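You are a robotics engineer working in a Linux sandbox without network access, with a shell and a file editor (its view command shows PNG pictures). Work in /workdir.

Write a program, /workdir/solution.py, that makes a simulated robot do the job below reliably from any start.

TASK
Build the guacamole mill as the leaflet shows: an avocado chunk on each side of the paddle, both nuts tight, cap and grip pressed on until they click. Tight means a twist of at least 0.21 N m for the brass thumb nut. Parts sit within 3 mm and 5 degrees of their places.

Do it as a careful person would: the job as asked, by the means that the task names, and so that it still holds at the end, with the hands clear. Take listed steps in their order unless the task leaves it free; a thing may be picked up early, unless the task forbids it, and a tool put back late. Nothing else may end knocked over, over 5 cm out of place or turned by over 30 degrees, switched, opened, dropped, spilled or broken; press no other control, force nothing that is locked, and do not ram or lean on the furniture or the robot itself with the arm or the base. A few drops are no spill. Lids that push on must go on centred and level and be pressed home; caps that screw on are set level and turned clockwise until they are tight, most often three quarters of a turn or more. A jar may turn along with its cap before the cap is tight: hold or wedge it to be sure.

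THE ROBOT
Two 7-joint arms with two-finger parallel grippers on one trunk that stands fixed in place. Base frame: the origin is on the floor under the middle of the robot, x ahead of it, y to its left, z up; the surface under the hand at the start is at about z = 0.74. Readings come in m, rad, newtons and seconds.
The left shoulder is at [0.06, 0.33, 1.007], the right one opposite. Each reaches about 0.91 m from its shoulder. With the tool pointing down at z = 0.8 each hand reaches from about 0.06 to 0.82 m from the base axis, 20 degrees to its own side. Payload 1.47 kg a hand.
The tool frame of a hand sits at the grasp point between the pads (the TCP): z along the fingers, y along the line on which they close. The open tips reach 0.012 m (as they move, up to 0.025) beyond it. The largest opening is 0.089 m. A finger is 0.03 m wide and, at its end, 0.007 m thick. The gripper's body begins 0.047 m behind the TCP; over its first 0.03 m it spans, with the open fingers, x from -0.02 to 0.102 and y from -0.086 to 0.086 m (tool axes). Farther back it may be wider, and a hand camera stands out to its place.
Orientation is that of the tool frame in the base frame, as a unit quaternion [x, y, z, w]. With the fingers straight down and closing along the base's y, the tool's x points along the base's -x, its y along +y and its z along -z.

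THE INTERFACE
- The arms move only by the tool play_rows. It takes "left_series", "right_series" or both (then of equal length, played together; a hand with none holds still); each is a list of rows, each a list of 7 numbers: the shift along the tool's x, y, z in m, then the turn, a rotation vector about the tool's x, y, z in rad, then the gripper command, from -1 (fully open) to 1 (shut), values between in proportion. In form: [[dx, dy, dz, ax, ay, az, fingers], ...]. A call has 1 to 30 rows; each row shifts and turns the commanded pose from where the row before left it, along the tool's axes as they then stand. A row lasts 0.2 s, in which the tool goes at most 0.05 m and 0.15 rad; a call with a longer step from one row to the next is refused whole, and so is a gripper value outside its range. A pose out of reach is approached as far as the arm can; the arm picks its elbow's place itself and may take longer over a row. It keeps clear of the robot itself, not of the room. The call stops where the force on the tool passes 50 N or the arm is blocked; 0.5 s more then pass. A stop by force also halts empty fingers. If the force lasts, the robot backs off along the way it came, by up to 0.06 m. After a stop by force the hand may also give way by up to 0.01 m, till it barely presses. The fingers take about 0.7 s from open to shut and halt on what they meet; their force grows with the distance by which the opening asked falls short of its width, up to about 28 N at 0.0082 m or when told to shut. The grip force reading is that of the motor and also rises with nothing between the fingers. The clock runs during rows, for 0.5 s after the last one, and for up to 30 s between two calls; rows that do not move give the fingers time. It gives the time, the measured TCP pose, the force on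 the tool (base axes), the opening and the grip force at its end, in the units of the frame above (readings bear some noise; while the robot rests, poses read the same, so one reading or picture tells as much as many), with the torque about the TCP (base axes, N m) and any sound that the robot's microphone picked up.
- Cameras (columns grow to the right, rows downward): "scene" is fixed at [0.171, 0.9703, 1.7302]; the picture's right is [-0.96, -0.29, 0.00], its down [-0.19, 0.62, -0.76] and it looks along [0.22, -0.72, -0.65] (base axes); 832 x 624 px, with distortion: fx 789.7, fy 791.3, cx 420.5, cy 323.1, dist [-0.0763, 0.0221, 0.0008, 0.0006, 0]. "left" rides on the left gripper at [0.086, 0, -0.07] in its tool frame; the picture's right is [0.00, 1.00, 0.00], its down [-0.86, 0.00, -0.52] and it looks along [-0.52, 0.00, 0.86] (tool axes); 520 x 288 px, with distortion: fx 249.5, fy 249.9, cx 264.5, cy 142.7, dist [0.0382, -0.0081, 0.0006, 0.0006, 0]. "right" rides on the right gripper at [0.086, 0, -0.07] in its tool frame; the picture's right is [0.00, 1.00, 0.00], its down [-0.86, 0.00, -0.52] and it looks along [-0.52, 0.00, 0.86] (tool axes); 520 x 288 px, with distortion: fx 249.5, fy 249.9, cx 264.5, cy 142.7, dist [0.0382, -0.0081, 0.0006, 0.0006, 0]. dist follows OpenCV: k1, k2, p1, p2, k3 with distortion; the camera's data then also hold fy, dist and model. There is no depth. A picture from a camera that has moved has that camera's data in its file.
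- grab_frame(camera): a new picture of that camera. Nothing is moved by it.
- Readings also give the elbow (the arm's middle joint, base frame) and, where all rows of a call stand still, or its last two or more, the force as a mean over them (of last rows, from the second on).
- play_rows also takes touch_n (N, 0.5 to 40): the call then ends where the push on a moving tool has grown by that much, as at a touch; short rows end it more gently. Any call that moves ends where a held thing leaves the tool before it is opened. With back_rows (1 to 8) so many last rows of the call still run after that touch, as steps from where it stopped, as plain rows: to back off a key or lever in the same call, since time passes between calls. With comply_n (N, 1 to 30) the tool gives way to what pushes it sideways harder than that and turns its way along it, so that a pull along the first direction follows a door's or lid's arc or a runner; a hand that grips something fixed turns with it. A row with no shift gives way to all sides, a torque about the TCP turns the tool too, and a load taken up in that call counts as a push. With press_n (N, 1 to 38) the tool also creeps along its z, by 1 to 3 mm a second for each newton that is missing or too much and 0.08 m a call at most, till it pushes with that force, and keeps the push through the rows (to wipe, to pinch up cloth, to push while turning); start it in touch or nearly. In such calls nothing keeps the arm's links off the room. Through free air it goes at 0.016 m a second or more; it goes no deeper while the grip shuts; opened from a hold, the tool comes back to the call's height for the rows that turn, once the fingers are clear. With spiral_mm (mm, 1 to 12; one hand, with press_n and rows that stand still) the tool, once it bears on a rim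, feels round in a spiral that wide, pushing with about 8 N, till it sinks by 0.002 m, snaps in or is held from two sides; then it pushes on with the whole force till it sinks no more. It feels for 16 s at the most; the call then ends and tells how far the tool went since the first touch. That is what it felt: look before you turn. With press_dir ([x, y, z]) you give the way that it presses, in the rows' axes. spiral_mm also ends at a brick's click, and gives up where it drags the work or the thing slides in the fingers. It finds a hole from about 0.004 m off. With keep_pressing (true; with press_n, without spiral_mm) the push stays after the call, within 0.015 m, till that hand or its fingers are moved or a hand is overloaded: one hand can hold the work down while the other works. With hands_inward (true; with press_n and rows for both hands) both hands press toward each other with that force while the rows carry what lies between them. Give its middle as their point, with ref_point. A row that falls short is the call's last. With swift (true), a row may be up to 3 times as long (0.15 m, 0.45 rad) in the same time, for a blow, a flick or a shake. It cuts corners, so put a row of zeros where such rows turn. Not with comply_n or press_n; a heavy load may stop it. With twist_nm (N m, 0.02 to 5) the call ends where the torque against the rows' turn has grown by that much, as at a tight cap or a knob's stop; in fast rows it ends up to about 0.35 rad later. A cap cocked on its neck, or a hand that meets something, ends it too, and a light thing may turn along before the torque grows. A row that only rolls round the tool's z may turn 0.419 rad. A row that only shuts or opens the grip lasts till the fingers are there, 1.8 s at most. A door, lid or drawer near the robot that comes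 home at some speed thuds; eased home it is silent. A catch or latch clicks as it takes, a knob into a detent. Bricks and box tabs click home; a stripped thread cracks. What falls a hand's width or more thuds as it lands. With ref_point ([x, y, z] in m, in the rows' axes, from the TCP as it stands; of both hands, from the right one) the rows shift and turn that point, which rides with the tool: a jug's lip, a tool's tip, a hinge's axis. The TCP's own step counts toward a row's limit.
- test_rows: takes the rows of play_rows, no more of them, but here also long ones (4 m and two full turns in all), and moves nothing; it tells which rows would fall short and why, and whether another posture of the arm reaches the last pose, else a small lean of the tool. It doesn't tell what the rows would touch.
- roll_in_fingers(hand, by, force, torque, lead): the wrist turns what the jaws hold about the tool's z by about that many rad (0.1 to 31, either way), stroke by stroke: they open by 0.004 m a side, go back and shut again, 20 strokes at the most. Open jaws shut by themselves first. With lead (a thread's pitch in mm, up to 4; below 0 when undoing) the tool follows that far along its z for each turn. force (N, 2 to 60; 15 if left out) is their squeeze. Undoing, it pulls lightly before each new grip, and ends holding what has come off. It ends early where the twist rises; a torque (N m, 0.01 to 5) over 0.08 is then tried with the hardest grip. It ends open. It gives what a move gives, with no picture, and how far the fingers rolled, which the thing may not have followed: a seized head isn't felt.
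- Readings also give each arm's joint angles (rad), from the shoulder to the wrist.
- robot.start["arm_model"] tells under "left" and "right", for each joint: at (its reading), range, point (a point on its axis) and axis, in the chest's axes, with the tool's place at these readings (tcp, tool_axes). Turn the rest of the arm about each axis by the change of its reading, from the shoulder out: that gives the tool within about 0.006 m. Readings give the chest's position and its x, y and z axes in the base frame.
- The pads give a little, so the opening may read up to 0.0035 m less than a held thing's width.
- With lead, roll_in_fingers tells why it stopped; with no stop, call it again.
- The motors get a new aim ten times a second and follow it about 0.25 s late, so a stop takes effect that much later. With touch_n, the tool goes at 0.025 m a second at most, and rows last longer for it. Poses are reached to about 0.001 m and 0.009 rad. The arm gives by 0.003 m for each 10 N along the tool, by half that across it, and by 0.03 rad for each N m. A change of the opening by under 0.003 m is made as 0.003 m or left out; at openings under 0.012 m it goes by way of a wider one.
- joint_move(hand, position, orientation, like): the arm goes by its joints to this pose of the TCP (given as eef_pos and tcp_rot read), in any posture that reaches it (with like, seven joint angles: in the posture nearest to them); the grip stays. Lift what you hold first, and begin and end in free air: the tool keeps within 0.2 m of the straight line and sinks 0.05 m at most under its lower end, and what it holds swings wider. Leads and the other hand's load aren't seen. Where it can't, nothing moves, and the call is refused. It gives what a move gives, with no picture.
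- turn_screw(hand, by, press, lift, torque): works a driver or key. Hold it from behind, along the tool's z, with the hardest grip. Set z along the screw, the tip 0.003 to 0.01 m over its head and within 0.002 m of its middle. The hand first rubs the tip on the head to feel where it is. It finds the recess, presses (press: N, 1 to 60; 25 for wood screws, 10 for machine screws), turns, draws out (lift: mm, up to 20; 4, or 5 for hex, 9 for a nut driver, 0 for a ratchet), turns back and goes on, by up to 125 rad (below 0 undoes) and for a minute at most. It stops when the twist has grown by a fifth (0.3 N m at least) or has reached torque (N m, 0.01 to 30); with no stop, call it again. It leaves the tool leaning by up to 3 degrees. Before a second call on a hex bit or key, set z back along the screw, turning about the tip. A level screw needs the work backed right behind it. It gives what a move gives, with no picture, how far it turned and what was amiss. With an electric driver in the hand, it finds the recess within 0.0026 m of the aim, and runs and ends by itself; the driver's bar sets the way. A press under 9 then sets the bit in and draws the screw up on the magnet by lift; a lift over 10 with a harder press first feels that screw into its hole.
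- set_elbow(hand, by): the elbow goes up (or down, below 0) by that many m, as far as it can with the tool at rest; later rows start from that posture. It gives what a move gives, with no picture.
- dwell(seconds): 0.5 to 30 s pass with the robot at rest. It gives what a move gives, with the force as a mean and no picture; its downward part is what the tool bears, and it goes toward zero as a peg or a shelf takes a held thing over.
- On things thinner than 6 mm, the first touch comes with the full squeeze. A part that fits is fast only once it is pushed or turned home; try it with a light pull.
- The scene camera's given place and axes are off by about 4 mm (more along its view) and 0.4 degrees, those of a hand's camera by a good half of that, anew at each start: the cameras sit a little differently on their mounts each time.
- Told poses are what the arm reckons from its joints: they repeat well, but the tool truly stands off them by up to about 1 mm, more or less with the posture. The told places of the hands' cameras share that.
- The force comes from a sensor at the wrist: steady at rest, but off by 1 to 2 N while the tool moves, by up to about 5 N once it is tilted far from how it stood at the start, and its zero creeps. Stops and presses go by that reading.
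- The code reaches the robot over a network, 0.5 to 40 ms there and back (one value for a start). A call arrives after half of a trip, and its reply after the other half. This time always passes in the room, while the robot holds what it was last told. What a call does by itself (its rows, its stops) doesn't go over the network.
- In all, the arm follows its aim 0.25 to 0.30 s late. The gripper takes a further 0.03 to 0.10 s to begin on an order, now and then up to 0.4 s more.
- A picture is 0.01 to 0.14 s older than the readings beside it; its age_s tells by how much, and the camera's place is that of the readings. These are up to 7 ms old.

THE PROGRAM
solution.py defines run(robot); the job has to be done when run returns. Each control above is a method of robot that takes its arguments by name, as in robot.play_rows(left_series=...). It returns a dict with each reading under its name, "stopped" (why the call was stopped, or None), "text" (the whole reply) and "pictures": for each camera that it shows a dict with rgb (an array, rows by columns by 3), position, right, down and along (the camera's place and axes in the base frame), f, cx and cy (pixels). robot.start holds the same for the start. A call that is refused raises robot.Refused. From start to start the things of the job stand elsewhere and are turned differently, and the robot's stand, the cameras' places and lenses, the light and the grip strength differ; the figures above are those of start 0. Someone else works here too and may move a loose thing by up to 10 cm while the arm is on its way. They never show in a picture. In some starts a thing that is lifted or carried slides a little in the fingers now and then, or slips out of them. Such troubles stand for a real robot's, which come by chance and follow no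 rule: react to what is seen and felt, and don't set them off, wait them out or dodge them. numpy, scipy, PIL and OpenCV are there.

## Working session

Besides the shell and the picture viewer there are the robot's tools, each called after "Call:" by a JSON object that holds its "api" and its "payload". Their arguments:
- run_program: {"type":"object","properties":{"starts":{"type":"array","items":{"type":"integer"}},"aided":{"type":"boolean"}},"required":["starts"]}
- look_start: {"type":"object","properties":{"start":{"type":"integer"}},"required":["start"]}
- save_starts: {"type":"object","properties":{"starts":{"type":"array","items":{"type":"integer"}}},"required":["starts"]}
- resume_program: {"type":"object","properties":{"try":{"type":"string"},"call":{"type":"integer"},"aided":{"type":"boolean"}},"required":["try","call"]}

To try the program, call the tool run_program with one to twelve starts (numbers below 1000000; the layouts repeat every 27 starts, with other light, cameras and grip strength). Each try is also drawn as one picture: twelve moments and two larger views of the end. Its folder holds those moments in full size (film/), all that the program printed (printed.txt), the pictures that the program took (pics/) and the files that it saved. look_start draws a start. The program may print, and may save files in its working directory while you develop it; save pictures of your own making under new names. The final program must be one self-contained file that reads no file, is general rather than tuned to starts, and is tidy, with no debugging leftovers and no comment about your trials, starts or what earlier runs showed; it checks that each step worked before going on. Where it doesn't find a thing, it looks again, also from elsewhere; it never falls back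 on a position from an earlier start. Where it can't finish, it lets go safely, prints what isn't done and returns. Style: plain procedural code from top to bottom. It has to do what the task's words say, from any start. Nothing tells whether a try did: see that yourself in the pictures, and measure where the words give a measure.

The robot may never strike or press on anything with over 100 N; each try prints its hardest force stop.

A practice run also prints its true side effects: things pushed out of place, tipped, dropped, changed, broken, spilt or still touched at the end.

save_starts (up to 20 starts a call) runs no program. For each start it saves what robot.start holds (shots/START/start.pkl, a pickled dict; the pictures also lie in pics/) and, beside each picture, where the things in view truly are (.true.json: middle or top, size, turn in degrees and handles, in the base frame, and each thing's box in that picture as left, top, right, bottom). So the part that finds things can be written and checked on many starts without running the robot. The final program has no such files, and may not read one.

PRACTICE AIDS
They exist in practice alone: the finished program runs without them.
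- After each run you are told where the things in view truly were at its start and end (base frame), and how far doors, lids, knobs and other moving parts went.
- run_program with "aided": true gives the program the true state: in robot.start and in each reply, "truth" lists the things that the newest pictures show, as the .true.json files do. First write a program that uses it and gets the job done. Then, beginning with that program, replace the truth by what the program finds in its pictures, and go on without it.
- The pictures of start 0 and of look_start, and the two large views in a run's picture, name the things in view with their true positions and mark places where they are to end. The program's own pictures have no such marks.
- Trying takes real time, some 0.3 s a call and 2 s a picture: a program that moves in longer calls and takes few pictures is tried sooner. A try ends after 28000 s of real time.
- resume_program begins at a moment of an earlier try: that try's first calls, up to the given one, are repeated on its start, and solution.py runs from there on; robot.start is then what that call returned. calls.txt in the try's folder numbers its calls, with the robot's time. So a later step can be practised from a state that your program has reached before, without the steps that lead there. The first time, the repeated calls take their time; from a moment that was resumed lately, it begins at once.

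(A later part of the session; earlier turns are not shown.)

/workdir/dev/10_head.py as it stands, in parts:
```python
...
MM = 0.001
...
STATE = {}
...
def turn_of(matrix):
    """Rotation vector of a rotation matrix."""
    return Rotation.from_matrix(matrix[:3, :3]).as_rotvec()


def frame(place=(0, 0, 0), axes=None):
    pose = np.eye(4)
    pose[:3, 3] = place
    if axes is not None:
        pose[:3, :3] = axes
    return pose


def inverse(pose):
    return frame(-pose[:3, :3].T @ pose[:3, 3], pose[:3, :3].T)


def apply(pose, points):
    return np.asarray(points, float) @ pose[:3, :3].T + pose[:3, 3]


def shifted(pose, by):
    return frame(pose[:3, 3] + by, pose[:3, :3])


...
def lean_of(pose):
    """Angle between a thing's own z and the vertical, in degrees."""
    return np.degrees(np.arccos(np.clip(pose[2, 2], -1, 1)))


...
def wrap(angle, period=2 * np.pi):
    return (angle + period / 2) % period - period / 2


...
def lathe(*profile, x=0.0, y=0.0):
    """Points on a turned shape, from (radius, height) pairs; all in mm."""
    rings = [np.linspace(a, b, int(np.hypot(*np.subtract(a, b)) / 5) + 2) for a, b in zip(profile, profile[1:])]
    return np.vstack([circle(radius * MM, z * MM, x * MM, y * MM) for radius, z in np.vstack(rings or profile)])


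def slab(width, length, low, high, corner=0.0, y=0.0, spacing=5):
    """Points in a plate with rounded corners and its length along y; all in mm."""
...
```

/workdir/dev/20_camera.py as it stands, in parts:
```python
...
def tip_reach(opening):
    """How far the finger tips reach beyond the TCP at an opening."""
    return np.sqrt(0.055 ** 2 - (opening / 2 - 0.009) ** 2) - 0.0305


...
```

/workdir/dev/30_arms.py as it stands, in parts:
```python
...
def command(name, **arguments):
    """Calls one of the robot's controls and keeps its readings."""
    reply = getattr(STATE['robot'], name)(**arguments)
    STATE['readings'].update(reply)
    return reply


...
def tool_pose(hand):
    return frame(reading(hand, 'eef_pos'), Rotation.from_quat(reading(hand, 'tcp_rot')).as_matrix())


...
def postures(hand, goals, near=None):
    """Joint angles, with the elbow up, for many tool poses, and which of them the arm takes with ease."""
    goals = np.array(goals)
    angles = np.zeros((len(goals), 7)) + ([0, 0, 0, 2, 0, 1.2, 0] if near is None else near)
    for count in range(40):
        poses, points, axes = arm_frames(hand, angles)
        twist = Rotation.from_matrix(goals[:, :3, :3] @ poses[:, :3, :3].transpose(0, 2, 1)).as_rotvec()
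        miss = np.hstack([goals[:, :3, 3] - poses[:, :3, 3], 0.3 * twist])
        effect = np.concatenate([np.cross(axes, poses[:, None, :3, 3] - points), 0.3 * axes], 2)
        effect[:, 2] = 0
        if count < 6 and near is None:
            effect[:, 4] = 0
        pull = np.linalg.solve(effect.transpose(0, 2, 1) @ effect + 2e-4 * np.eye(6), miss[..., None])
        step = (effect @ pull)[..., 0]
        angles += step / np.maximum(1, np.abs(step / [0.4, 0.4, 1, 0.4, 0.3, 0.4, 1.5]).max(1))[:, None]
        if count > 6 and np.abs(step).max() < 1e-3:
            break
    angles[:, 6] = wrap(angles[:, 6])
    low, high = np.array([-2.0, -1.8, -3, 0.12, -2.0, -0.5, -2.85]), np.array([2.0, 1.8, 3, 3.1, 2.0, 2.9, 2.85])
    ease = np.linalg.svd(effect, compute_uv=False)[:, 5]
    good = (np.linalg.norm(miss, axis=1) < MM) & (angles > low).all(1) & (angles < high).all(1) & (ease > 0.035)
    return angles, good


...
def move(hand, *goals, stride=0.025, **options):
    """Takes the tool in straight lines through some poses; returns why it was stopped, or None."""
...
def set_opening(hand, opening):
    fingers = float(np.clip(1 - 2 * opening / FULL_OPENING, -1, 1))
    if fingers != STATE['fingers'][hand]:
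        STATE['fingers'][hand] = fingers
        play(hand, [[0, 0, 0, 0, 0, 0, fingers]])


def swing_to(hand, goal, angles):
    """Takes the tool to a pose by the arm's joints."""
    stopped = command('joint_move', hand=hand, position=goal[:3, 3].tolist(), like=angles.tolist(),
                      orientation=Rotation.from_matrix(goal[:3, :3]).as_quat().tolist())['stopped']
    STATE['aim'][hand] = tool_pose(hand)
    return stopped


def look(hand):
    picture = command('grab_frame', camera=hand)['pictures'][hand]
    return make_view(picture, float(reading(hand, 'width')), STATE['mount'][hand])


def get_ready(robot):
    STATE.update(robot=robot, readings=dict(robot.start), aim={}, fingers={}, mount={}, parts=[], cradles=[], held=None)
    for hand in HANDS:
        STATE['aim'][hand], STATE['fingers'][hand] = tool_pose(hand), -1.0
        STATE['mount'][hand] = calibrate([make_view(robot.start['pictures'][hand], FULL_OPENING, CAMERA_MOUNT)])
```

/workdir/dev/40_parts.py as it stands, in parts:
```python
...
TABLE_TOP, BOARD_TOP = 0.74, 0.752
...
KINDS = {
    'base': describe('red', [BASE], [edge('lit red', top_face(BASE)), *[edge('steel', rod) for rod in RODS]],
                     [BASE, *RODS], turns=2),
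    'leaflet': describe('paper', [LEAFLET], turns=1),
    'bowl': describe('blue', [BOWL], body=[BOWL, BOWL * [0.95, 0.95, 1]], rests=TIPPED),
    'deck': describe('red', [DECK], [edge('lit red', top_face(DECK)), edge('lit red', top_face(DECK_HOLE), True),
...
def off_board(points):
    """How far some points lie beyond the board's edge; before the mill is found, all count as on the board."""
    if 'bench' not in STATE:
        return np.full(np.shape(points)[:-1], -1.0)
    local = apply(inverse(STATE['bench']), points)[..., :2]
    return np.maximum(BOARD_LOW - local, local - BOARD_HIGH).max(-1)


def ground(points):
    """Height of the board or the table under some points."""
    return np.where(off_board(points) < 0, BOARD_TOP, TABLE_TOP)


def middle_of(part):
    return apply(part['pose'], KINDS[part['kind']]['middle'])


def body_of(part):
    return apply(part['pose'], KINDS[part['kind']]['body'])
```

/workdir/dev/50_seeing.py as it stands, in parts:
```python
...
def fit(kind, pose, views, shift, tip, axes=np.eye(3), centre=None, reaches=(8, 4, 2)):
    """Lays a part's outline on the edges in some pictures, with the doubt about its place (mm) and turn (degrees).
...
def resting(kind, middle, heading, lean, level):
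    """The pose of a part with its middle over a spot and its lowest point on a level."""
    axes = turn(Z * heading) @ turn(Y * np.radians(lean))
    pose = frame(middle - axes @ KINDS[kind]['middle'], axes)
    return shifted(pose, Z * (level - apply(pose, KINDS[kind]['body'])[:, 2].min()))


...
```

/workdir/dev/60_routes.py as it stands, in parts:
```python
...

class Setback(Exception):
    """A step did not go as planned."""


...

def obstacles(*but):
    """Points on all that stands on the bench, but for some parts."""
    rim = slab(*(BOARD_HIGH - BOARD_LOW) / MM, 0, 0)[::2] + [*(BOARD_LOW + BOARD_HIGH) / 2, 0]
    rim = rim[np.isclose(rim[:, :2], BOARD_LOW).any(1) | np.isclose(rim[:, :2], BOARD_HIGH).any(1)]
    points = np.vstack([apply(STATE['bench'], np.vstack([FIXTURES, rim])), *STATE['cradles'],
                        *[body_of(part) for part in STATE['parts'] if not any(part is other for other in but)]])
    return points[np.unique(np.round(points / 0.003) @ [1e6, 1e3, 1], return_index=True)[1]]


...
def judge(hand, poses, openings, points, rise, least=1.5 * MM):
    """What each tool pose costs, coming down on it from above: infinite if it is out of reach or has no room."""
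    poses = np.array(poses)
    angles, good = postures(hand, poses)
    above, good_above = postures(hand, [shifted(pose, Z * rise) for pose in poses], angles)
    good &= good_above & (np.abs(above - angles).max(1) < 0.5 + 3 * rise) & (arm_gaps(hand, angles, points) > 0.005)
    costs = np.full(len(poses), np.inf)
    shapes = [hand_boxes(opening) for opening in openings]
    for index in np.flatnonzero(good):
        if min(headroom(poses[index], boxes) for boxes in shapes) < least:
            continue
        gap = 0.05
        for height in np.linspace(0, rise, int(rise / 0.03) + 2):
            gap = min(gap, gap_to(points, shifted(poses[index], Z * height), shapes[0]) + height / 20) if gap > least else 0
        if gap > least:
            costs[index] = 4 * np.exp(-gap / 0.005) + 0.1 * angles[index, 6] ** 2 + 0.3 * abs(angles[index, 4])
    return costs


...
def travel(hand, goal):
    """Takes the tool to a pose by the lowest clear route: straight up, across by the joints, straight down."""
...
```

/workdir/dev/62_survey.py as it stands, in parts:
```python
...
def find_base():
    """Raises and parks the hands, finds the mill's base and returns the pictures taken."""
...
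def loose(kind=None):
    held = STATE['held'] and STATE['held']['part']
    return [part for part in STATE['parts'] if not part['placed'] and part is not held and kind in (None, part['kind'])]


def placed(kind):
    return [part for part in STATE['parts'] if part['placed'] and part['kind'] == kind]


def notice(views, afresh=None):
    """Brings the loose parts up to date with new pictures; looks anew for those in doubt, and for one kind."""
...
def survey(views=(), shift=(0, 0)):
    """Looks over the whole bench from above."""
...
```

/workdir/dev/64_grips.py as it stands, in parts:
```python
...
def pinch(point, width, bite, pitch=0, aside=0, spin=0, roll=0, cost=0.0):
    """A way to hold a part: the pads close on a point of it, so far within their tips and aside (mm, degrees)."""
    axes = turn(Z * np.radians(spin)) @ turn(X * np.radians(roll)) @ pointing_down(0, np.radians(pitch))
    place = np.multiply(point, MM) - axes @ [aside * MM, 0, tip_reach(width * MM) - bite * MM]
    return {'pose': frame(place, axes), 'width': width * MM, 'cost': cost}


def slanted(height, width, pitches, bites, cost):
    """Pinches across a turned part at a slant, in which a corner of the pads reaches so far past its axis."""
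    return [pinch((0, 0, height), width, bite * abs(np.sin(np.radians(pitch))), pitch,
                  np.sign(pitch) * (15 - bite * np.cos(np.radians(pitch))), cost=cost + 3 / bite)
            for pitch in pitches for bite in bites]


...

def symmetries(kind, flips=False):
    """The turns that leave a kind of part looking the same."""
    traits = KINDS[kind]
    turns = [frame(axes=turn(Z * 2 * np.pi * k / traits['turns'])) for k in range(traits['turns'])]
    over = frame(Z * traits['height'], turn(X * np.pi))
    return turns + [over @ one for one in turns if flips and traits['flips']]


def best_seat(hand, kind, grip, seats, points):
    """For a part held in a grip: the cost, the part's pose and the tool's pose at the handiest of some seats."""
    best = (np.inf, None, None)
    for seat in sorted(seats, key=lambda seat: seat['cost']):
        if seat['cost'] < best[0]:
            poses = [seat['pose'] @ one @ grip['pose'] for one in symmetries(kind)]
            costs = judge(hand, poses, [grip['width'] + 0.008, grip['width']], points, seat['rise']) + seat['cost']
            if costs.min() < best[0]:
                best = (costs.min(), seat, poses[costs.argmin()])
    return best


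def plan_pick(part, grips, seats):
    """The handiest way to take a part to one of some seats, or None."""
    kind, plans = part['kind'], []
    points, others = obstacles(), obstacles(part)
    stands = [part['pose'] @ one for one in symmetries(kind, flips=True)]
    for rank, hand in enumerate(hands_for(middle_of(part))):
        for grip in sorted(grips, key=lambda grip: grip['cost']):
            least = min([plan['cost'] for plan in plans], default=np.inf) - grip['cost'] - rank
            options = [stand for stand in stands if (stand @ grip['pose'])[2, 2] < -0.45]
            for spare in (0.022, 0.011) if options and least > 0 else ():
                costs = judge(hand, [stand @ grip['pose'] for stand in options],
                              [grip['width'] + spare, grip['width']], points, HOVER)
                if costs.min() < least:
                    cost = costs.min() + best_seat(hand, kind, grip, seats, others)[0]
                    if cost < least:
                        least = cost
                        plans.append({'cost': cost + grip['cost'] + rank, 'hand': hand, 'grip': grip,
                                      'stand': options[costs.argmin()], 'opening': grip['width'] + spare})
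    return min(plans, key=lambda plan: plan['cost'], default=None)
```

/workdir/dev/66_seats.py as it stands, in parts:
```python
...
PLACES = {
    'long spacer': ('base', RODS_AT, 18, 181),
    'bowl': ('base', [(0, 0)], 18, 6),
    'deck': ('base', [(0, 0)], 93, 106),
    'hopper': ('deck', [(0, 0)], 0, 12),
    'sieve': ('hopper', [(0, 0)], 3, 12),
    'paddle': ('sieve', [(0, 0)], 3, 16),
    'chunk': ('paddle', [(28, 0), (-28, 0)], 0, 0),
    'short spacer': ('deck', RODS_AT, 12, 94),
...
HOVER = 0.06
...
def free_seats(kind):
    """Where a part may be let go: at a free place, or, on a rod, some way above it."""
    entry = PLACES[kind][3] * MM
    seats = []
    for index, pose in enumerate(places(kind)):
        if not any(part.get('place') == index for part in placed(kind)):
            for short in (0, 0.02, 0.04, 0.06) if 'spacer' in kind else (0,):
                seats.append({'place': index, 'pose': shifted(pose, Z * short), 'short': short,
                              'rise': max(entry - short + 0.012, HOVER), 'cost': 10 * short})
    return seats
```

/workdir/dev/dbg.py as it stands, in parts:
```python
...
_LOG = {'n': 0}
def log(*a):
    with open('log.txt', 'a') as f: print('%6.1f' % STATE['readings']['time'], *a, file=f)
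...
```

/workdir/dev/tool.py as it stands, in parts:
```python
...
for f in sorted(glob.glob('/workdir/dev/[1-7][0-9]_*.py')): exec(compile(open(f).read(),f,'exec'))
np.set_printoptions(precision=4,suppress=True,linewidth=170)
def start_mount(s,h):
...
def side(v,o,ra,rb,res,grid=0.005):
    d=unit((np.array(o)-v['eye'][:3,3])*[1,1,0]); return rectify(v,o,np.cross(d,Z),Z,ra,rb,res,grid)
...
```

View /workdir/m.png

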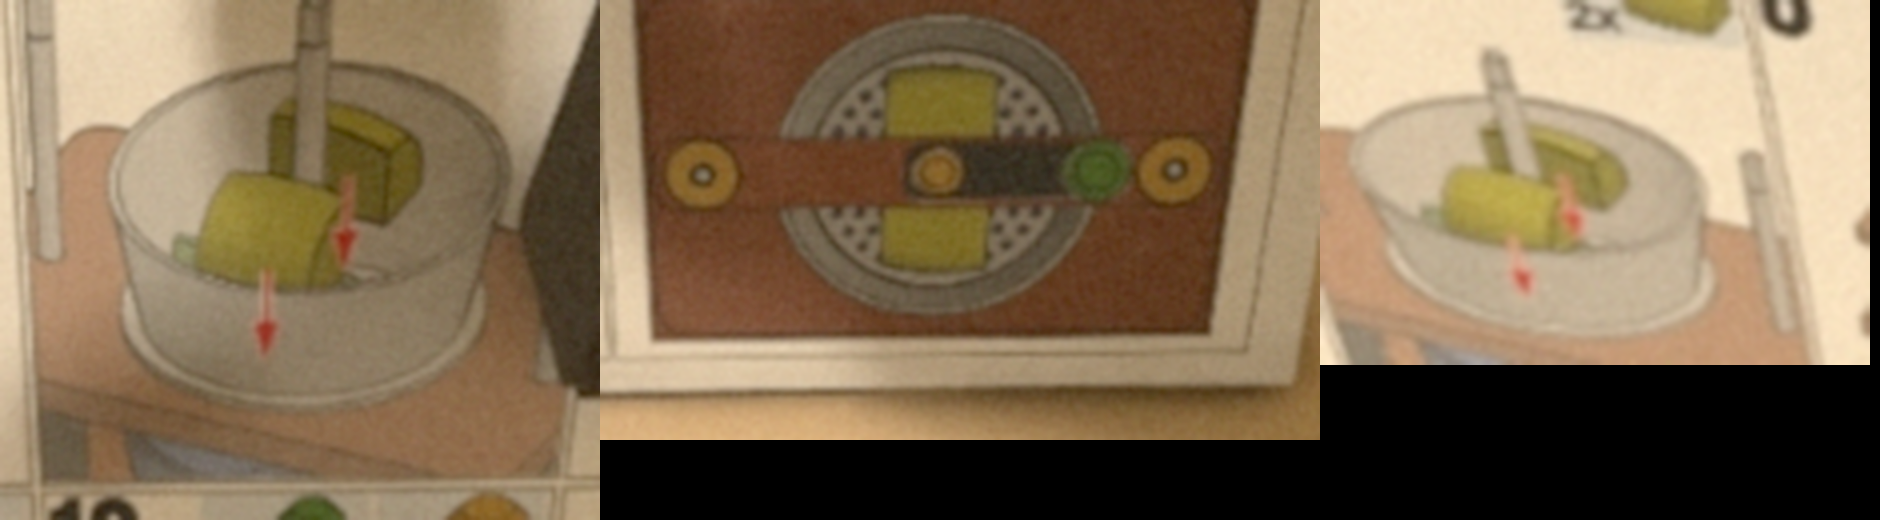

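```bash
cd /workdir; python3 - <<'E'
p='dev/30_arms.py'; s=open(p).read()
s=s.replace('''    angles[:, 6] = wrap(angles[:, 6])
    low, high = np.array([-2.0, -1.8, -3, 0.12, -2.0, -0.5, -2.85]), np.array([2.0, 1.8, 3, 3.1, 2.0, 2.9, 2.85])
''','''    if near is None:
        angles[:, 6] = wrap(angles[:, 6])
    low, high = np.array([-2.0, -1.8, -3, 0.12, -2.0, -0.5, -3.25]), np.array([2.0, 1.8, 3, 3.1, 2.0, 2.9, 3.25])
''')
s=s.replace("like=angles.tolist(),","like=np.clip(angles, -2.95, [3.1] * 6 + [2.95]).tolist(),")
open(p,'w').write(s)
p='dev/60_routes.py'; s=open(p).read()
s=s.replace("costs[index] = 4 * np.exp(-gap / 0.005) + 0.1 * angles[index, 6] ** 2 + 0.3 * abs(angles[index, 4])",
"""wrist = np.abs(angles[index, 4:])
            costs[index] = 4 * np.exp(-gap / 0.005) + 0.3 * wrist[0] + 0.1 * wrist[2] ** 2 + 2 * (wrist[2] > 2.85)""")
s=s.replace("*STATE['cradles'],\n","*STATE['cradles'], *COLUMNS,\n")
s=s.replace("\n\nclass Setback","\nCOLUMNS = [lathe((70, 700), (70, 1000), x=60, y=y)[::3] for y in (-330, 330)]\n\n\nclass Setback")
s=s.replace("def obstacles(*but):","def obstacles(*but):")
open(p,'w').write(s)
p='dev/64_grips.py'; s=open(p).read()
a=s.index("def slanted"); b=s.index("def symmetries")
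s=s[:a]+'''def from_above(point, width, depth, pitches=(0, -15, 15), spins=(0,), roll=0):
    """Pinches from above, in which the pads reach so deep under a point at the top of the part."""
    return [pinch(np.subtract(point, Z * (depth - 15 * abs(np.sin(np.radians(pitch))))), width, 0, pitch, 0, spin, roll,
                  cost=abs(pitch) / 10) for pitch in pitches for spin in spins]


def across(height, width, depth, pitches):
    """Pinches for a turned part that lies on its side, in which a corner of the pads reaches so deep past its axis."""
    return [pinch((np.sign(pitch) * depth, 0, height), width, 0, pitch, 15 * np.sign(pitch) * (abs(pitch) < 80),
                  cost=1 + abs(abs(pitch) - 45) / 25) for pitch in pitches]


def tube_grips(length, width):
    return from_above((0, 0, length), width, 20) + across(length - 16, width, 7.5, (-45, 45, -60, 60, -30, 30, -75, 75))


GRIPS = {
    'long spacer': tube_grips(75, 20),
    'short spacer': tube_grips(60, 20),
    'bowl': [grip for side in (-1, 1) for grip in from_above((0, side * 59.3, 56), 3, 19, roll=-7 * side)],
    'deck': from_above((63.5, 0, 12), 17, 16, spins=(-90, 90)),
    'hopper': [grip for side in (-1, 1) for grip in from_above((0, side * 60.3, 66), 3, 19, roll=-7 * side)],
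    'sieve': from_above((0, 0, 19), 22, 13),
    'paddle': from_above((0, 0, 106), 10, 30, (0,), range(0, 180, 15)) + from_above((0, 0, 106), 10, 25, (-15, 15), (0, 90)),
    'chunk': [pinch((-3, 0, 19), 42, bite, pitch, aside, 180, cost=3 / bite + abs(aside) / 10)
              for bite in (3, 6) for pitch in (7, 11) for aside in (0, 4)],
    'bridge': from_above((0, 0, 14), 30, 13, spins=(90,)),
    'nut': from_above((0, 0, 14), 29, 11, (0,)),
    'crank': from_above((0, -24, 12), 24, 11, spins=(-90, 90)),
    'cap': from_above((0, 0, 18), 19, 14) + across(10, 19, 6.5, (-45, 45, -60, 60)),
    'grip': from_above((0, 0, 35), 26, 22) + across(19, 26, 9.5, (-45, 45, -60, 60, -30, 30)),
}
# Further grips that serve only to set a part down where it is easier to take.
ROUGH_GRIPS = {
    'long spacer': across(37, 20, 7.5, (-90, 90)) + across(60, 20, 7.5, (-90, 90)),
    'short spacer': across(30, 20, 7.5, (-90, 90)),
    'chunk': from_above((-3, 0, 29), 42, 20, spins=(0, 180)),
    'nut': [pinch((0, 0, 8), 29, bite, pitch, aside, cost=4 / bite + abs(aside) / 10 + abs(pitch) / 60)
            for bite in (2.5, 5) for pitch in range(-60, 61, 20) for aside in (-9, 0, 9)],
    'cap': across(8, 19, 6.5, (-90, 90)),
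    'grip': across(18, 26, 9.5, (-90, 90)),
}


'''+s[b:]
s=s.replace("for spare in (0.022, 0.011) if","for spare in (0.022, 0.012, 0.006) if")
s=s.replace('''            least = min([plan['cost'] for plan in plans], default=np.inf) - grip['cost'] - rank
''','''            least = min([plan['cost'] for plan in plans], default=np.inf) - grip['cost'] - rank
            at_seat = None
''')
s=s.replace('''                    cost = costs.min() + best_seat(hand, kind, grip, seats, others)[0]
                    if cost < least:
                        least = cost
''','''                    at_seat = best_seat(hand, kind, grip, seats, others)[0] if at_seat is None else at_seat
                    cost = costs.min() + at_seat
                    if cost < least:
                        least = cost
''')
s=s.replace("for one in symmetries(kind)]\n            costs = judge","for one in seat.get('turns') or symmetries(kind)]\n            costs = judge")
open(p,'w').write(s)
p='dev/66_seats.py'; s=open(p).read()
s=s.replace("for short in (0, 0.02, 0.04, 0.06) if 'spacer' in kind else (0,):","for short in (0, 0.02, 0.04, 0.06) if 'spacer' in kind else (0, 0.004) if kind == 'chunk' else (0,):")
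s=s.replace("[(28, 0), (-28, 0)]","[(27, 0), (-27, 0)]")
s+='''

def spare_seats(part):
    """Free and handy spots on the bench where a part may be set down, upright or else on its side."""
    kind, seats = part['kind'], []
    others = obstacles(part)
    mill = apply(placed('base')[0]['pose'], slab(230, 290, 0, 0, spacing=15))
    taken = cKDTree(np.vstack([others[others[:, 2] > BOARD_TOP + 2 * MM], mill, body_of(part)])[:, :2])
    spots = apply(STATE['bench'], np.stack(np.meshgrid(np.arange(-0.19, 0.2, 0.015), np.arange(-0.48, 0.49, 0.015), [0]), -1))
    spots = spots.reshape(-1, 3)
    reach = np.hypot(spots[:, 0] - 0.06, np.abs(spots[:, 1]) - 0.33)
    spots = spots[(reach > 0.28) & (reach < 0.64) & (taken.query(spots[:, :2])[0] > 0.035)]
    for lean in (0, 90) if lean_of(part['pose']) > 70 and kind != 'nut' else (0,):
        for heading in np.arange(1 if KINDS[kind]['turns'] > 2 and not lean else 4) * np.pi / 2:
            options = []
            for spot in spots:
                pose = resting(kind, spot, heading, lean, ground(spot))
                points = apply(pose, KINDS[kind]['body'][::7])
                room, beyond = taken.query(points[:, :2])[0].min(), off_board(points)
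                if room > 0.02 and (beyond.max() < -0.006 or beyond.min() > 0.015):
                    options.append((np.linalg.norm(spot - middle_of(part)) + 6 * np.exp(-room / 0.03) + lean / 30, pose))
            for cost, pose in sorted(options, key=lambda option: option[0])[:16:5]:
                seats += [{'pose': shifted(pose, Z * short), 'short': short, 'rise': HOVER, 'cost': cost + 100 * short}
                          for short in ((0, 0.005, 0.011) if kind == 'nut' else (0,))]
    return seats
'''
open(p,'w').write(s)
E
cat > dev/70_steps.py <<'E'


# ---------------------------------------------------------------- taking and setting down

def nearest_stand(part, stand):
    """Of the poses in which a part looks the same, the one most like another."""
    return min((part['pose'] @ one for one in symmetries(part['kind'], flips=True)),
               key=lambda pose: np.linalg.norm(pose[:3, :3] - stand[:3, :3]))


def look_again(part, views):
    """The part of the same kind that new pictures show nearest to where one was."""
    notice(views, afresh=part['kind'])
    seen = [other for other in loose(part['kind']) if other['score'] > SURE]
    if not seen:
        raise Setback(f"the {part['kind']} is not where it was")
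    return min(seen, key=lambda other: np.linalg.norm(middle_of(other) - middle_of(part)))


def hover_over(part, plan):
    """Brings the open hand over a part and looks; returns the part and the plan, or None if that no longer fits."""
    hand, grip = plan['hand'], plan['grip']
    travel(hand, shifted(plan['stand'] @ grip['pose'], Z * HOVER))
    set_opening(hand, plan['opening'])
    found = look_again(part, [look(hand), *part.get('views', [])])
    stand = nearest_stand(found, plan['stand'])
    cost = judge(hand, [stand @ grip['pose']], [plan['opening'], grip['width']], obstacles(), HOVER, least=0.5 * MM)[0]
    change = inverse(plan['stand'] @ grip['pose']) @ stand @ grip['pose']
    log('hover', found['kind'], found['score'], change[:3, 3], np.degrees(turn_of(change)), cost)
    same = np.linalg.norm(change[:3, 3]) < 0.015 and np.linalg.norm(turn_of(change)) < 0.35 and np.isfinite(cost)
    return found, {**plan, 'stand': stand} if same else None


def grasp(part, plan):
    """Goes down on a part from above it, closes the fingers and lifts it."""
    hand, grip = plan['hand'], plan['grip']
    goal = plan['stand'] @ grip['pose']
    above = shifted(goal, Z * HOVER)
    stopped = move(hand, shifted(goal, Z * 0.04), stride=0.012) or move(hand, goal, stride=0.004, touch_n=5)
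    if stopped and tool_pose(hand)[2, 3] > goal[2, 3] + 2 * MM:
        move(hand, above)
        raise Setback(f"the fingers met something on their way to the {part['kind']}")
    set_opening(hand, grip['width'] - 1.2 * MM if part['kind'] == 'chunk' else 0)
    part['pose'] = plan['stand']
    STATE['held'] = {'hand': hand, 'part': part, 'grip': grip, 'pose': inverse(tool_pose(hand)) @ plan['stand']}
    move(hand, shifted(STATE['aim'][hand], Z * 0.012), stride=0.004)
    move(hand, above, stride=0.015)
    if part['pose'][2, 3] > BOARD_TOP + 6 * MM and part['kind'] in ('deck', 'bridge', 'crank'):
        STATE['cradles'].append(body_of(part)[KINDS[part['kind']]['body'][:, 2] < 7 * MM])


def held_pose():
    return tool_pose(STATE['held']['hand']) @ STATE['held']['pose']


def tool_for(pose):
    """The tool's pose at which the held part has a pose."""
    return pose @ inverse(STATE['held']['pose'])


def check_hold(view):
    """Finds in a picture how the held part sits in the fingers."""
    held = STATE['held']
    tool = view['tool']
    centre = apply(tool, Z * (tip_reach(held['grip']['width']) - 0.007))
    pose, share = fit(held['part']['kind'], tool @ held['pose'], [view], (2.5, 0.3, 2), (1.0, 3, 0.5), tool[:3, :3], centre,
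                      (10, 6, 3, 2))
    change = inverse(tool @ held['pose']) @ pose
    log('in hand', share, change[:3, 3], np.degrees(turn_of(change)))
    held['pose'] = inverse(tool) @ pose


def let_go(rise):
    held = STATE['held']
    hand = held['hand']
    set_opening(hand, held['grip']['width'] + 0.008)
    STATE['held'] = None
    move(hand, shifted(STATE['aim'][hand], Z * 0.015), stride=0.005)
    move(hand, shifted(STATE['aim'][hand], Z * (rise - 0.015)), stride=0.02)


def lower_onto(seat, goal):
    """Lowers the held part into its seat, feeling for the way in where it catches."""
    hand, kind = STATE['held']['hand'], STATE['held']['part']['kind']
    entry = PLACES[kind][3] * MM - seat['short']
    move(hand, tool_for(shifted(goal, Z * (entry + 0.004))), stride=0.004)
    for _ in range(4):
        left = held_pose()[2, 3] - goal[2, 3]
        if left > entry - 0.004 and entry > 0.008:
            stopped = move(hand, tool_for(shifted(goal, Z * (entry - 0.006))), stride=0.0012, touch_n=3)
        else:
            stopped = None
        here = STATE['aim'][hand]
        stopped = stopped or move(hand, shifted(here, -Z * (held_pose()[2, 3] - goal[2, 3] + 0.002)), stride=0.004, touch_n=4)
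        left = held_pose()[2, 3] - goal[2, 3]
        log('left', left, held_pose()[:2, 3] - goal[:2, 3])
        if left < 0.0025:
            return
        reply = command('play_rows', **{f'{hand}_series': [[0, 0, 0, 0, 0, 0, STATE['fingers'][hand]]] * 3}, press_n=8,
                        spiral_mm=4, press_dir=(-tool_pose(hand)[2, :3]).tolist())
        log(reply['text'][-400:])
        STATE['aim'][hand] = tool_pose(hand)
        goal = frame([*held_pose()[:2, 3], goal[2, 3]], goal[:3, :3])
    raise Setback(f'the {kind} does not go in')


def fit_next(kind):
    part = min(loose(kind), key=lambda part: lean_of(part['pose']))
    for _ in range(4):
        plan = plan_pick(part, GRIPS[kind], free_seats(kind))
        if plan is None:
            raise Setback(f'no grip on the {kind}')
        part, plan = hover_over(part, plan)
        if plan:
            break
    grasp(part, plan)
    hand, grip = plan['hand'], plan['grip']
    _, seat, tool = best_seat(hand, kind, grip, free_seats(kind), obstacles(part))
    goal = tool @ inverse(grip['pose'])
    check_hold(look(hand))
    travel(hand, tool_for(shifted(goal, Z * seat['rise'])))
    view = look(hand)
    check_hold(view)
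    lower_onto(seat, goal)
    look(hand)
    pose = held_pose()
    let_go(seat['rise'])
    part.update(pose=frame([*pose[:2, 3], goal[2, 3] - seat['short']], goal[:3, :3]), placed=True, place=seat['place'])
    look(hand)
E
cat > dev/e4.py <<'E'


def run(robot):
    get_ready(robot)
    survey(find_base())
    for p in STATE['parts']: log(p['kind'], '%.2f' % p['score'], middle_of(p), '%.0f' % lean_of(p['pose']))
    for kind in ('long spacer', 'long spacer', 'bowl', 'deck', 'hopper', 'sieve', 'paddle', 'chunk', 'chunk'):
        _LOG['tag'] = kind
        log('=====', kind)
        try:
            fit_next(kind)
        except Setback as e:
            print('setback', kind, e); return
E
dev/build.sh dev/dbg.py dev/e4.py; sed -i "s/^np.set_printoptions(precision=4,suppress=True,linewidth=170)/&\nlog=lambda *a: None/" dev/tool.py
```

```text
1256 solution.py
```

Call:
{"api": "run_program", "payload": {"starts": [1,6,10,21], "aided": true}}

```text
start 1: the program ran to its end; ended at 99 s after 44 calls; force stops 0; side effects: none; picture: runs/012_start1/film.png
truly, at the start (base frame, m): mill base middle [0.564, -0.042, 0.852], turned -91.0 degrees; little blue bowl middle [0.586, -0.262, 0.78], turned -91.0 degrees; long spacer middle [0.652, -0.375, 0.789], turned 166.0 degrees; short spacer middle [0.38, -0.291, 0.782], turned -165.0 degrees; long spacer middle [0.439, -0.461, 0.789], turned -133.0 degrees; short spacer middle [0.481, -0.309, 0.782], turned -48.0 degrees; hopper deck middle [0.587, 0.248, 0.767], turned -91.0 degrees; steel hopper middle [0.418, 0.31, 0.785], turned -91.0 degrees; sieve disc middle [0.416, 0.165, 0.761], turned -91.0 degrees; mashing paddle middle [0.474, -0.386, 0.816], turned -91.0 degrees; peeled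 avocado chunk middle [0.468, -0.241, 0.766], turned -91.0 degrees; peeled avocado chunk middle [0.398, -0.24, 0.766], turned -91.0 degrees; bearing bridge middle [0.444, -0.04, 0.768], turned -91.0 degrees; black crank middle [0.38, 0.029, 0.777], turned -91.0 degrees; brass thumb nut middle [0.326, -0.333, 0.752], turned 25.0 degrees; brass thumb nut middle [0.558, -0.404, 0.759], turned -177.0 degrees
truly, at the end (base frame, m): mill base middle [0.564, -0.042, 0.852], turned -91.0 degrees; little blue bowl middle [0.586, -0.262, 0.78], turned -91.0 degrees; long spacer middle [0.565, 0.05, 0.811], turned 176.0 degrees; short spacer middle [0.38, -0.291, 0.782], turned -165.0 degrees; long spacer middle [0.439, -0.461, 0.789], turned -133.0 degrees; short spacer middle [0.481, -0.309, 0.782], turned -48.0 degrees; hopper deck middle [0.587, 0.248, 0.767], turned -91.0 degrees; steel hopper middle [0.418, 0.31, 0.785], turned -91.0 degrees; sieve disc middle [0.416, 0.165, 0.761], turned -91.0 degrees; mashing paddle middle [0.474, -0.386, 0.816], turned -91.0 degrees; peeled avocado chunk middle [0.398, -0.24, 0.766], turned -91.0 degrees; bearing bridge middle [0.444, -0.04, 0.768], turned -91.0 degrees; black crank middle [0.38, 0.029, 0.777], turned -91.0 degrees; brass thumb nut middle [0.326, -0.333, 0.752], turned 24.0 degrees; brass thumb nut middle [0.558, -0.404, 0.759], turned -177.0 degrees; brass shaft cap middle [0.343, -0.034, 0.761], turned 102.0 degrees
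setback long spacer the long spacer is not where it was

start 6: the program ran to its end; ended at 63 s after 25 calls; force stops 0; side effects: none; picture: runs/012_start6/film.png
truly, at the start (base frame, m): mill base middle [0.459, -0.153, 0.852], turned -91.0 degrees; little blue bowl middle [0.481, -0.373, 0.78], turned -91.0 degrees; long spacer middle [0.578, -0.222, 0.777], turned -138.0 degrees; short spacer middle [0.38, -0.57, 0.782], turned 115.0 degrees; long spacer middle [0.511, -0.498, 0.789], turned 63.0 degrees; short spacer middle [0.323, -0.511, 0.782], turned -170.0 degrees; hopper deck middle [0.482, 0.137, 0.767], turned -91.0 degrees; steel hopper middle [0.305, 0.263, 0.785], turned 130.0 degrees; sieve disc middle [0.256, 0.058, 0.761], turned 97.0 degrees; mashing paddle middle [0.37, -0.497, 0.816], turned -91.0 degrees; peeled avocado chunk middle [0.363, -0.352, 0.766], turned -91.0 degrees; peeled avocado chunk middle [0.293, -0.351, 0.766], turned -91.0 degrees; bearing bridge middle [0.339, -0.151, 0.768], turned -91.0 degrees; black crank middle [0.275, -0.082, 0.777], turned -91.0 degrees; brass thumb nut middle [0.325, -0.44, 0.759], turned -111.0 degrees; brass thumb nut middle [0.444, -0.582, 0.759], turned -123.0 degrees
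truly, at the end (base frame, m): mill base middle [0.459, -0.153, 0.852], turned -91.0 degrees; little blue bowl middle [0.481, -0.373, 0.78], turned -91.0 degrees; long spacer middle [0.578, -0.222, 0.777], turned -138.0 degrees; short spacer middle [0.38, -0.57, 0.782], turned 115.0 degrees; long spacer middle [0.511, -0.498, 0.789], turned 63.0 degrees; short spacer middle [0.323, -0.511, 0.782], turned -170.0 degrees; hopper deck middle [0.482, 0.137, 0.767], turned -91.0 degrees; steel hopper middle [0.305, 0.263, 0.785], turned 130.0 degrees; sieve disc middle [0.256, 0.058, 0.761], turned 97.0 degrees; mashing paddle middle [0.37, -0.497, 0.816], turned -91.0 degrees; peeled avocado chunk middle [0.363, -0.352, 0.766], turned -91.0 degrees; peeled avocado chunk middle [0.293, -0.351, 0.766], turned -91.0 degrees; bearing bridge middle [0.339, -0.151, 0.768], turned -91.0 degrees; black crank middle [0.275, -0.082, 0.777], turned -91.0 degrees; brass thumb nut middle [0.444, -0.582, 0.759], turned -123.0 degrees; brass shaft cap middle [0.359, -0.296, 0.761], turned 114.0 degrees
setback long spacer the long spacer is not where it was

start 10: the program ran to its end; ended at 58 s after 28 calls; force stops 0; side effects: mill low1 is still touched; picture: runs/012_start10/film.png
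truly, at the start (base frame, m): mill base middle [0.613, -0.1, 0.852], turned -89.0 degrees; little blue bowl middle [0.661, -0.302, 0.78], turned 13.0 degrees; long spacer middle [0.72, -0.416, 0.789], turned 176.0 degrees; short spacer middle [0.523, -0.355, 0.782], turned -6.0 degrees; long spacer middle [0.601, -0.463, 0.789], turned 8.0 degrees; short spacer middle [0.41, -0.387, 0.782], turned 1.0 degrees; hopper deck middle [0.627, 0.19, 0.767], turned -89.0 degrees; steel hopper middle [0.452, 0.267, 0.785], turned 177.0 degrees; sieve disc middle [0.459, 0.101, 0.761], turned -89.0 degrees; mashing paddle middle [0.536, -0.447, 0.816], turned -89.0 degrees; peeled avocado chunk middle [0.524, -0.302, 0.766], turned -89.0 degrees; peeled avocado chunk middle [0.454, -0.304, 0.766], turned -89.0 degrees; bearing bridge middle [0.493, -0.103, 0.768], turned -89.0 degrees; black crank middle [0.427, -0.035, 0.777], turned -89.0 degrees; brass thumb nut middle [0.431, -0.497, 0.759], turned 14.0 degrees; brass thumb nut middle [0.481, -0.439, 0.759], turned 54.0 degrees
truly, at the end (base frame, m): mill base middle [0.613, -0.1, 0.852], turned -89.0 degrees; little blue bowl middle [0.661, -0.302, 0.78], turned 13.0 degrees; long spacer middle [0.72, -0.416, 0.789], turned 176.0 degrees; short spacer middle [0.523, -0.355, 0.782], turned -6.0 degrees; long spacer middle [0.601, -0.463, 0.85], turned 14.0 degrees; short spacer middle [0.41, -0.387, 0.782], turned 1.0 degrees; hopper deck middle [0.627, 0.19, 0.767], turned -89.0 degrees; steel hopper middle [0.452, 0.267, 0.785], turned 177.0 degrees; sieve disc middle [0.459, 0.101, 0.761], turned -89.0 degrees; mashing paddle middle [0.536, -0.447, 0.816], turned -89.0 degrees; peeled avocado chunk middle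 [0.524, -0.302, 0.766], turned -89.0 degrees; peeled avocado chunk middle [0.454, -0.304, 0.766], turned -89.0 degrees; bearing bridge middle [0.493, -0.103, 0.768], turned -89.0 degrees; black crank middle [0.427, -0.035, 0.777], turned -89.0 degrees; brass thumb nut middle [0.431, -0.497, 0.759], turned 14.0 degrees; brass thumb nut middle [0.481, -0.439, 0.759], turned 54.0 degrees
setback long spacer no clear route for the right hand

start 21: the program ran to its end; ended at 116 s after 45 calls; force stops 0; side effects: none; picture: runs/012_start21/film.png
truly, at the start (base frame, m): mill base middle [0.515, 0.0, 0.852], turned -90.0 degrees; little blue bowl middle [0.568, -0.208, 0.78], turned -19.0 degrees; long spacer middle [0.551, -0.309, 0.789], turned -85.0 degrees; short spacer middle [0.393, -0.349, 0.782], turned 68.0 degrees; long spacer middle [0.459, -0.248, 0.789], turned 15.0 degrees; short spacer middle [0.28, -0.267, 0.77], turned -63.0 degrees; hopper deck middle [0.535, 0.29, 0.767], turned -90.0 degrees; steel hopper middle [0.367, 0.414, 0.785], turned -88.0 degrees; sieve disc middle [0.365, 0.205, 0.761], turned -90.0 degrees; mashing paddle middle [0.43, -0.345, 0.816], turned -90.0 degrees; peeled avocado chunk middle [0.422, -0.2, 0.766], turned -90.0 degrees; peeled avocado chunk middle [0.352, -0.2, 0.766], turned -90.0 degrees; bearing bridge middle [0.395, 0.0, 0.768], turned -90.0 degrees; black crank middle [0.33, 0.069, 0.777], turned -90.0 degrees; brass thumb nut middle [0.474, -0.395, 0.759], turned 83.0 degrees; brass thumb nut middle [0.36, -0.401, 0.759], turned -37.0 degrees
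truly, at the end (base frame, m): mill base middle [0.508, 0.003, 0.852], turned -98.0 degrees; little blue bowl middle [0.568, -0.208, 0.78], turned -19.0 degrees; long spacer middle [0.551, -0.309, 0.789], turned -85.0 degrees; short spacer middle [0.393, -0.349, 0.782], turned 68.0 degrees; long spacer middle [0.52, 0.094, 0.811], turned 81.0 degrees; short spacer middle [0.28, -0.267, 0.77], turned -63.0 degrees; hopper deck middle [0.535, 0.29, 0.767], turned -90.0 degrees; steel hopper middle [0.367, 0.414, 0.785], turned -88.0 degrees; sieve disc middle [0.365, 0.205, 0.761], turned -90.0 degrees; mashing paddle middle [0.43, -0.345, 0.816], turned -90.0 degrees; peeled avocado chunk middle [0.422, -0.2, 0.766], turned -90.0 degrees; peeled avocado chunk middle [0.352, -0.2, 0.766], turned -90.0 degrees; bearing bridge middle [0.394, 0.0, 0.768], turned -91.0 degrees; black crank middle [0.33, 0.069, 0.777], turned -90.0 degrees; brass thumb nut middle [0.474, -0.395, 0.759], turned 83.0 degrees; brass thumb nut middle [0.36, -0.401, 0.759], turned -37.0 degrees
setback long spacer the long spacer is not where it was
```

```bash
cd /workdir; cut -c1-260 runs/012_start1/log.txt | sed -n '/=====/,$p'; echo; cut -c1-330 runs/012_start21/log.txt | sed -n '/=====/,$p' | sed -n '14,40p'
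```

```text
  32.9 ===== long spacer
  51.5 #18 joint_move l  [0.2598 0.5598 1.1404] F [-0.1, -0.1, 0.0] T [0.01, -0.01, 0.0] w 0.0887 0.1  
  53.8 #19 joint_move r  [ 0.6538 -0.3766  0.8916] F [0.3, 0.3, 0.0] T [-0.04, 0.03, 0.0] w 0.0887 0.1  
  55.3 #20 play_rows r  [ 0.6537 -0.3766  0.8915] F [0.0, 0.6, -0.2] T [-0.09, 0.0, 0.0] w 0.0415 0.0  {"right joints allow a turn about the tool's z of": [3.665, -3.142]}
  55.3 #21 look right long spacer
  55.3 hover long spacer 0.8153473416521404 [-0.0003 -0.0007  0.0002] [-0.017  -0.0195 -3.9462] 0.42943332027143616
  56.7 #22 play_rows r  [ 0.6528 -0.3747  0.8712] F [0.3, 0.3, 0.2] T [-0.05, 0.06, 0.0] w 0.0415 0.0  {"right joints allow a turn about the tool's z of": [3.665, -3.316]}
  59.4 #23 play_rows r {'touch_n': 5} [ 0.6527 -0.3751  0.8314] F [0.2, 0.2, 0.0] T [-0.04, 0.02, 0.01] w 0.0415 0.0  {"right joints allow a turn about the tool's z of": [3.665, -3.316]}
  60.5 #24 play_rows r  [ 0.6527 -0.3751  0.8315] F [0.2, 0.2, 0.1] T [-0.04, 0.04, 0.01] w 0.0189 27.9  {"right joints allow a turn about the tool's z of": [3.665, -3.316]}
  61.9 #25 play_rows r  [ 0.653  -0.3748  0.8437] F [0.1, 0.3, -0.5] T [-0.05, 0.01, 0.01] w 0.0189 28.2  {"right joints allow a turn about the tool's z of": [3.665, -3.316]}
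  63.2 #26 play_rows r  [ 0.6529 -0.3749  0.8926] F [0.2, 0.3, -0.5] T [-0.05, 0.03, 0.0] w 0.0189 27.4  {"right joints allow a turn about the tool's z of": [3.665, -3.316]}
  63.2 #27 look right long spacer
  63.2 in hand 0.6209532465276175 [-0.0019  0.0004 -0.0014] [0.0973 0.4259 0.0052]
  65.5 #28 joint_move r  [0.5682 0.0511 1.064 ] F [0.4, -0.5, -1.0] T [0.06, 0.05, 0.0] w 0.0189 28.9  
  66.4 #29 play_rows r  [0.568  0.0507 1.0438] F [-0.2, 0.1, -0.4] T [-0.02, -0.02, 0.02] w 0.0189 27.4  {"right joints allow a turn about the tool's z of": [3.142, -3.316]}
  66.4 #30 look right long spacer
  66.4 in hand 0.7730145824539407 [-0.0004  0.0003 -0.0009] [ 0.208  -0.4148  0.0058]
  67.4 #31 play_rows r  [0.5697 0.0512 1.0366] F [0.5, 0.0, -0.1] T [-0.02, 0.08, 0.0] w 0.0189 27.9  {"right joints allow a turn about the tool's z of": [3.142, -3.316]}
  69.8 #32 play_rows r {'touch_n': 3} [0.5696 0.0512 1.0309] F [0.1, 0.5, 0.1] T [-0.08, 0.01, 0.01] w 0.0189 27.8 stopped in row 9 (right hand): the force on the tool changed by as much as was asked; the commanded pose now lies on the row's line, as far along
  69.8 left 0.11900421189675947 [0.0001 0.0003]
  83.4 #33 play_rows r {'press_n': 8, 'spiral_mm': 4, 'press_dir': [0.002330513132621388, 0.006821647788710805, 0.9999740165774239]} [0.5659 0.0499 0.9506] F [0.2, 0.3, -0.2] T [-0.05, 0.02, 0.01] w 0.0189 27.7  {"right joints allow a turn about the tool's z o
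  83.4 , 0.01]
right_width: 0.0189
right_gripper_force: 27.7
right_joint angles: [0.62, 0.583, 0.035, 1.285, -0.021, 1.271, 0.138]
right_elbow: [0.226, -0.209, 1.223]
right joints allow a turn about the tool's z of: [3.142, -3.491]
the right tool went since the first touch: [-0.0038, -0.0013, -0.0804]
chest position: [0.0002, -0.0001, 1.007]
chest axes: [[1.0, 0.0, 0.0], [0.0, 1.0, 0.0], [0.0, 0.0, 1.0]]
  86.1 #34 play_rows r {'touch_n': 4} [0.5662 0.05   0.9101] F [0.3, 0.4, -0.4] T [-0.06, 0.04, 0.0] w 0.0189 28.2  {"right joints allow a turn about the tool's z of": [3.142, -3.491]}
  86.1 left -0.0018111710872191766 [0.0003 0.0001]
  86.1 #35 look right long spacer
  87.1 #36 play_rows r  [0.5662 0.0499 0.9102] F [0.3, 0.2, -0.1] T [-0.04, 0.04, 0.02] w 0.0276 0.1  {"right joints allow a turn about the tool's z of": [3.142, -3.491]}
  88.4 #37 play_rows r  [0.5661 0.0496 0.9248] F [0.5, 0.6, -0.5] T [-0.1, 0.08, 0.0] w 0.0276 0.1  {"right joints allow a turn about the tool's z of": [3.142, -3.491]}
  90.1 #38 play_rows r  [0.5666 0.0502 1.0417] F [0.3, 0.2, -0.5] T [-0.04, 0.04, 0.01] w 0.0276 0.1  {"right joints allow a turn about the tool's z of": [3.142, -3.316]}
  90.1 #39 look right long spacer
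  90.1 ===== long spacer
  95.5 #40 play_rows r  [0.5665 0.0502 1.0626] F [0.5, -0.1, 0.4] T [0.0, 0.11, -0.02] w 0.0276 0.1  {"right joints allow a turn about the tool's z of": [2.967, -3.316]}
  97.3 #41 joint_move r  [ 0.46   -0.4677  0.9226] F [0.9, 0.3, -1.3] T [-0.04, 0.21, 0.05] w 0.0276 0.1  
  98.2 #42 play_rows r  [ 0.4616 -0.4658  0.8777] F [0.8, 0.2, -0.8] T [-0.02, 0.16, 0.03] w 0.0276 0.1  {"right joints allow a turn about the tool's z of": [4.014, -3.84]}
  99.2 #43 play_rows r  [ 0.4614 -0.4661  0.8784] F [0.3, 0.5, -0.7] T [-0.06, 0.09, 0.05] w 0.0415 0.0  {"right joints allow a turn about the tool's z of": [4.014, -3.84]}
  99.2 #44 look right long spacer

  61.6 #28 play_rows r  [ 0.4589 -0.2487  1.0109] F [-0.6, 0.8, -1.1] T [-0.13, -0.1, 0.02] w 0.0191 27.6  {"right joints allow a turn about the tool's z of": [2.967, -3.316]}
  64.5 #29 joint_move r  [0.5185 0.093  1.0634] F [-0.6, 1.2, -0.8] T [-0.18, -0.09, 0.01] w 0.0191 27.8  
  65.2 #30 play_rows r  [0.5171 0.0934 1.0443] F [-0.7, 0.6, -0.1] T [-0.09, -0.11, 0.02] w 0.0191 27.9  {"right joints allow a turn about the tool's z of": [3.316, -3.142]}
  65.2 #31 look right long spacer
  65.2 in hand 0.7136435431004678 [0.0002 0.     0.0003] [ 0.0862 -0.0127 -0.0121]
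  66.4 #32 play_rows r  [0.517  0.0933 1.0355] F [-0.4, 0.8, -0.6] T [-0.13, -0.07, 0.01] w 0.0191 28.4  {"right joints allow a turn about the tool's z of": [3.316, -3.142]}
  68.6 #33 play_rows r {'touch_n': 3} [0.5167 0.0933 1.0292] F [-0.7, 1.0, -0.2] T [-0.18, -0.01, 0.02] w 0.0191 28.0 stopped in row 8 (right hand): the force on the tool changed by as much as was asked; the commanded pose now lies on the row's line, as far along as the tool got {"right joints allow a turn about the tool's z of"
  68.6 left 0.11905799690282426 [-0.0014 -0.0005]
  81.1 #34 play_rows r {'press_n': 8, 'spiral_mm': 4, 'press_dir': [0.006309779157729481, 0.00042998495052673177, 0.9999800006999758]} [0.5167 0.0934 0.9499] F [-3.1, 0.1, 0.0] T [-0.1, -0.08, 0.01] w 0.0189 27.6  {"right joints allow a turn about the tool's z of": [3.316, -3.316]}
  81.1 t_mean force: [-2.51, 0.26, 0.29]
right_ft_torque: [-0.1, -0.08, 0.01]
right_width: 0.0189
right_gripper_force: 27.6
right_joint angles: [0.719, 0.552, 0.04, 1.332, -0.023, 1.262, -0.019]
right_elbow: [0.208, -0.1979, 1.2289]
right joints allow a turn about the tool's z of: [3.316, -3.316]
chest position: [-0.0002, -0.0, 1.007]
chest axes: [[1.0, 0.0, 0.0001], [0.0, 1.0, 0.0], [-0.0001, 0.0, 1.0]]
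  83.0 #35 play_rows r {'touch_n': 4} [0.5167 0.0935 0.9323] F [-2.5, 0.9, -0.7] T [-0.16, -0.1, 0.01] w 0.0189 27.6 stopped in row 7 (right hand): the force on the tool changed by as much as was asked; the commanded pose now lies on the row's line, as far along as the tool got {"right joints allow a turn about the tool's z of":
  83.0 left 0.022155593349614033 [0.0001 0.0002]
 102.5 #36 play_rows r {'press_n': 8, 'spiral_mm': 4, 'press_dir': [0.00445986620401388, -0.00032999010029699147, 0.9999900002999913]} [0.5204 0.0943 0.9054] F [-4.8, -0.6, 8.5] T [-0.08, -0.21, 0.1] w 0.0189 27.7  {"right joints allow a turn about the tool's z of": [3.316, -3.316], 'the right tool went since the first touch': [
 102.5 t_width: 0.0189
right_gripper_force: 27.7
right_joint angles: [0.703, 0.576, 0.056, 1.428, -0.033, 1.126, -0.01]
right_elbow: [0.2132, -0.196, 1.2238]
right joints allow a turn about the tool's z of: [3.316, -3.316]
the right tool went since the first touch: [0.0035, 0.0005, 0.0]
```

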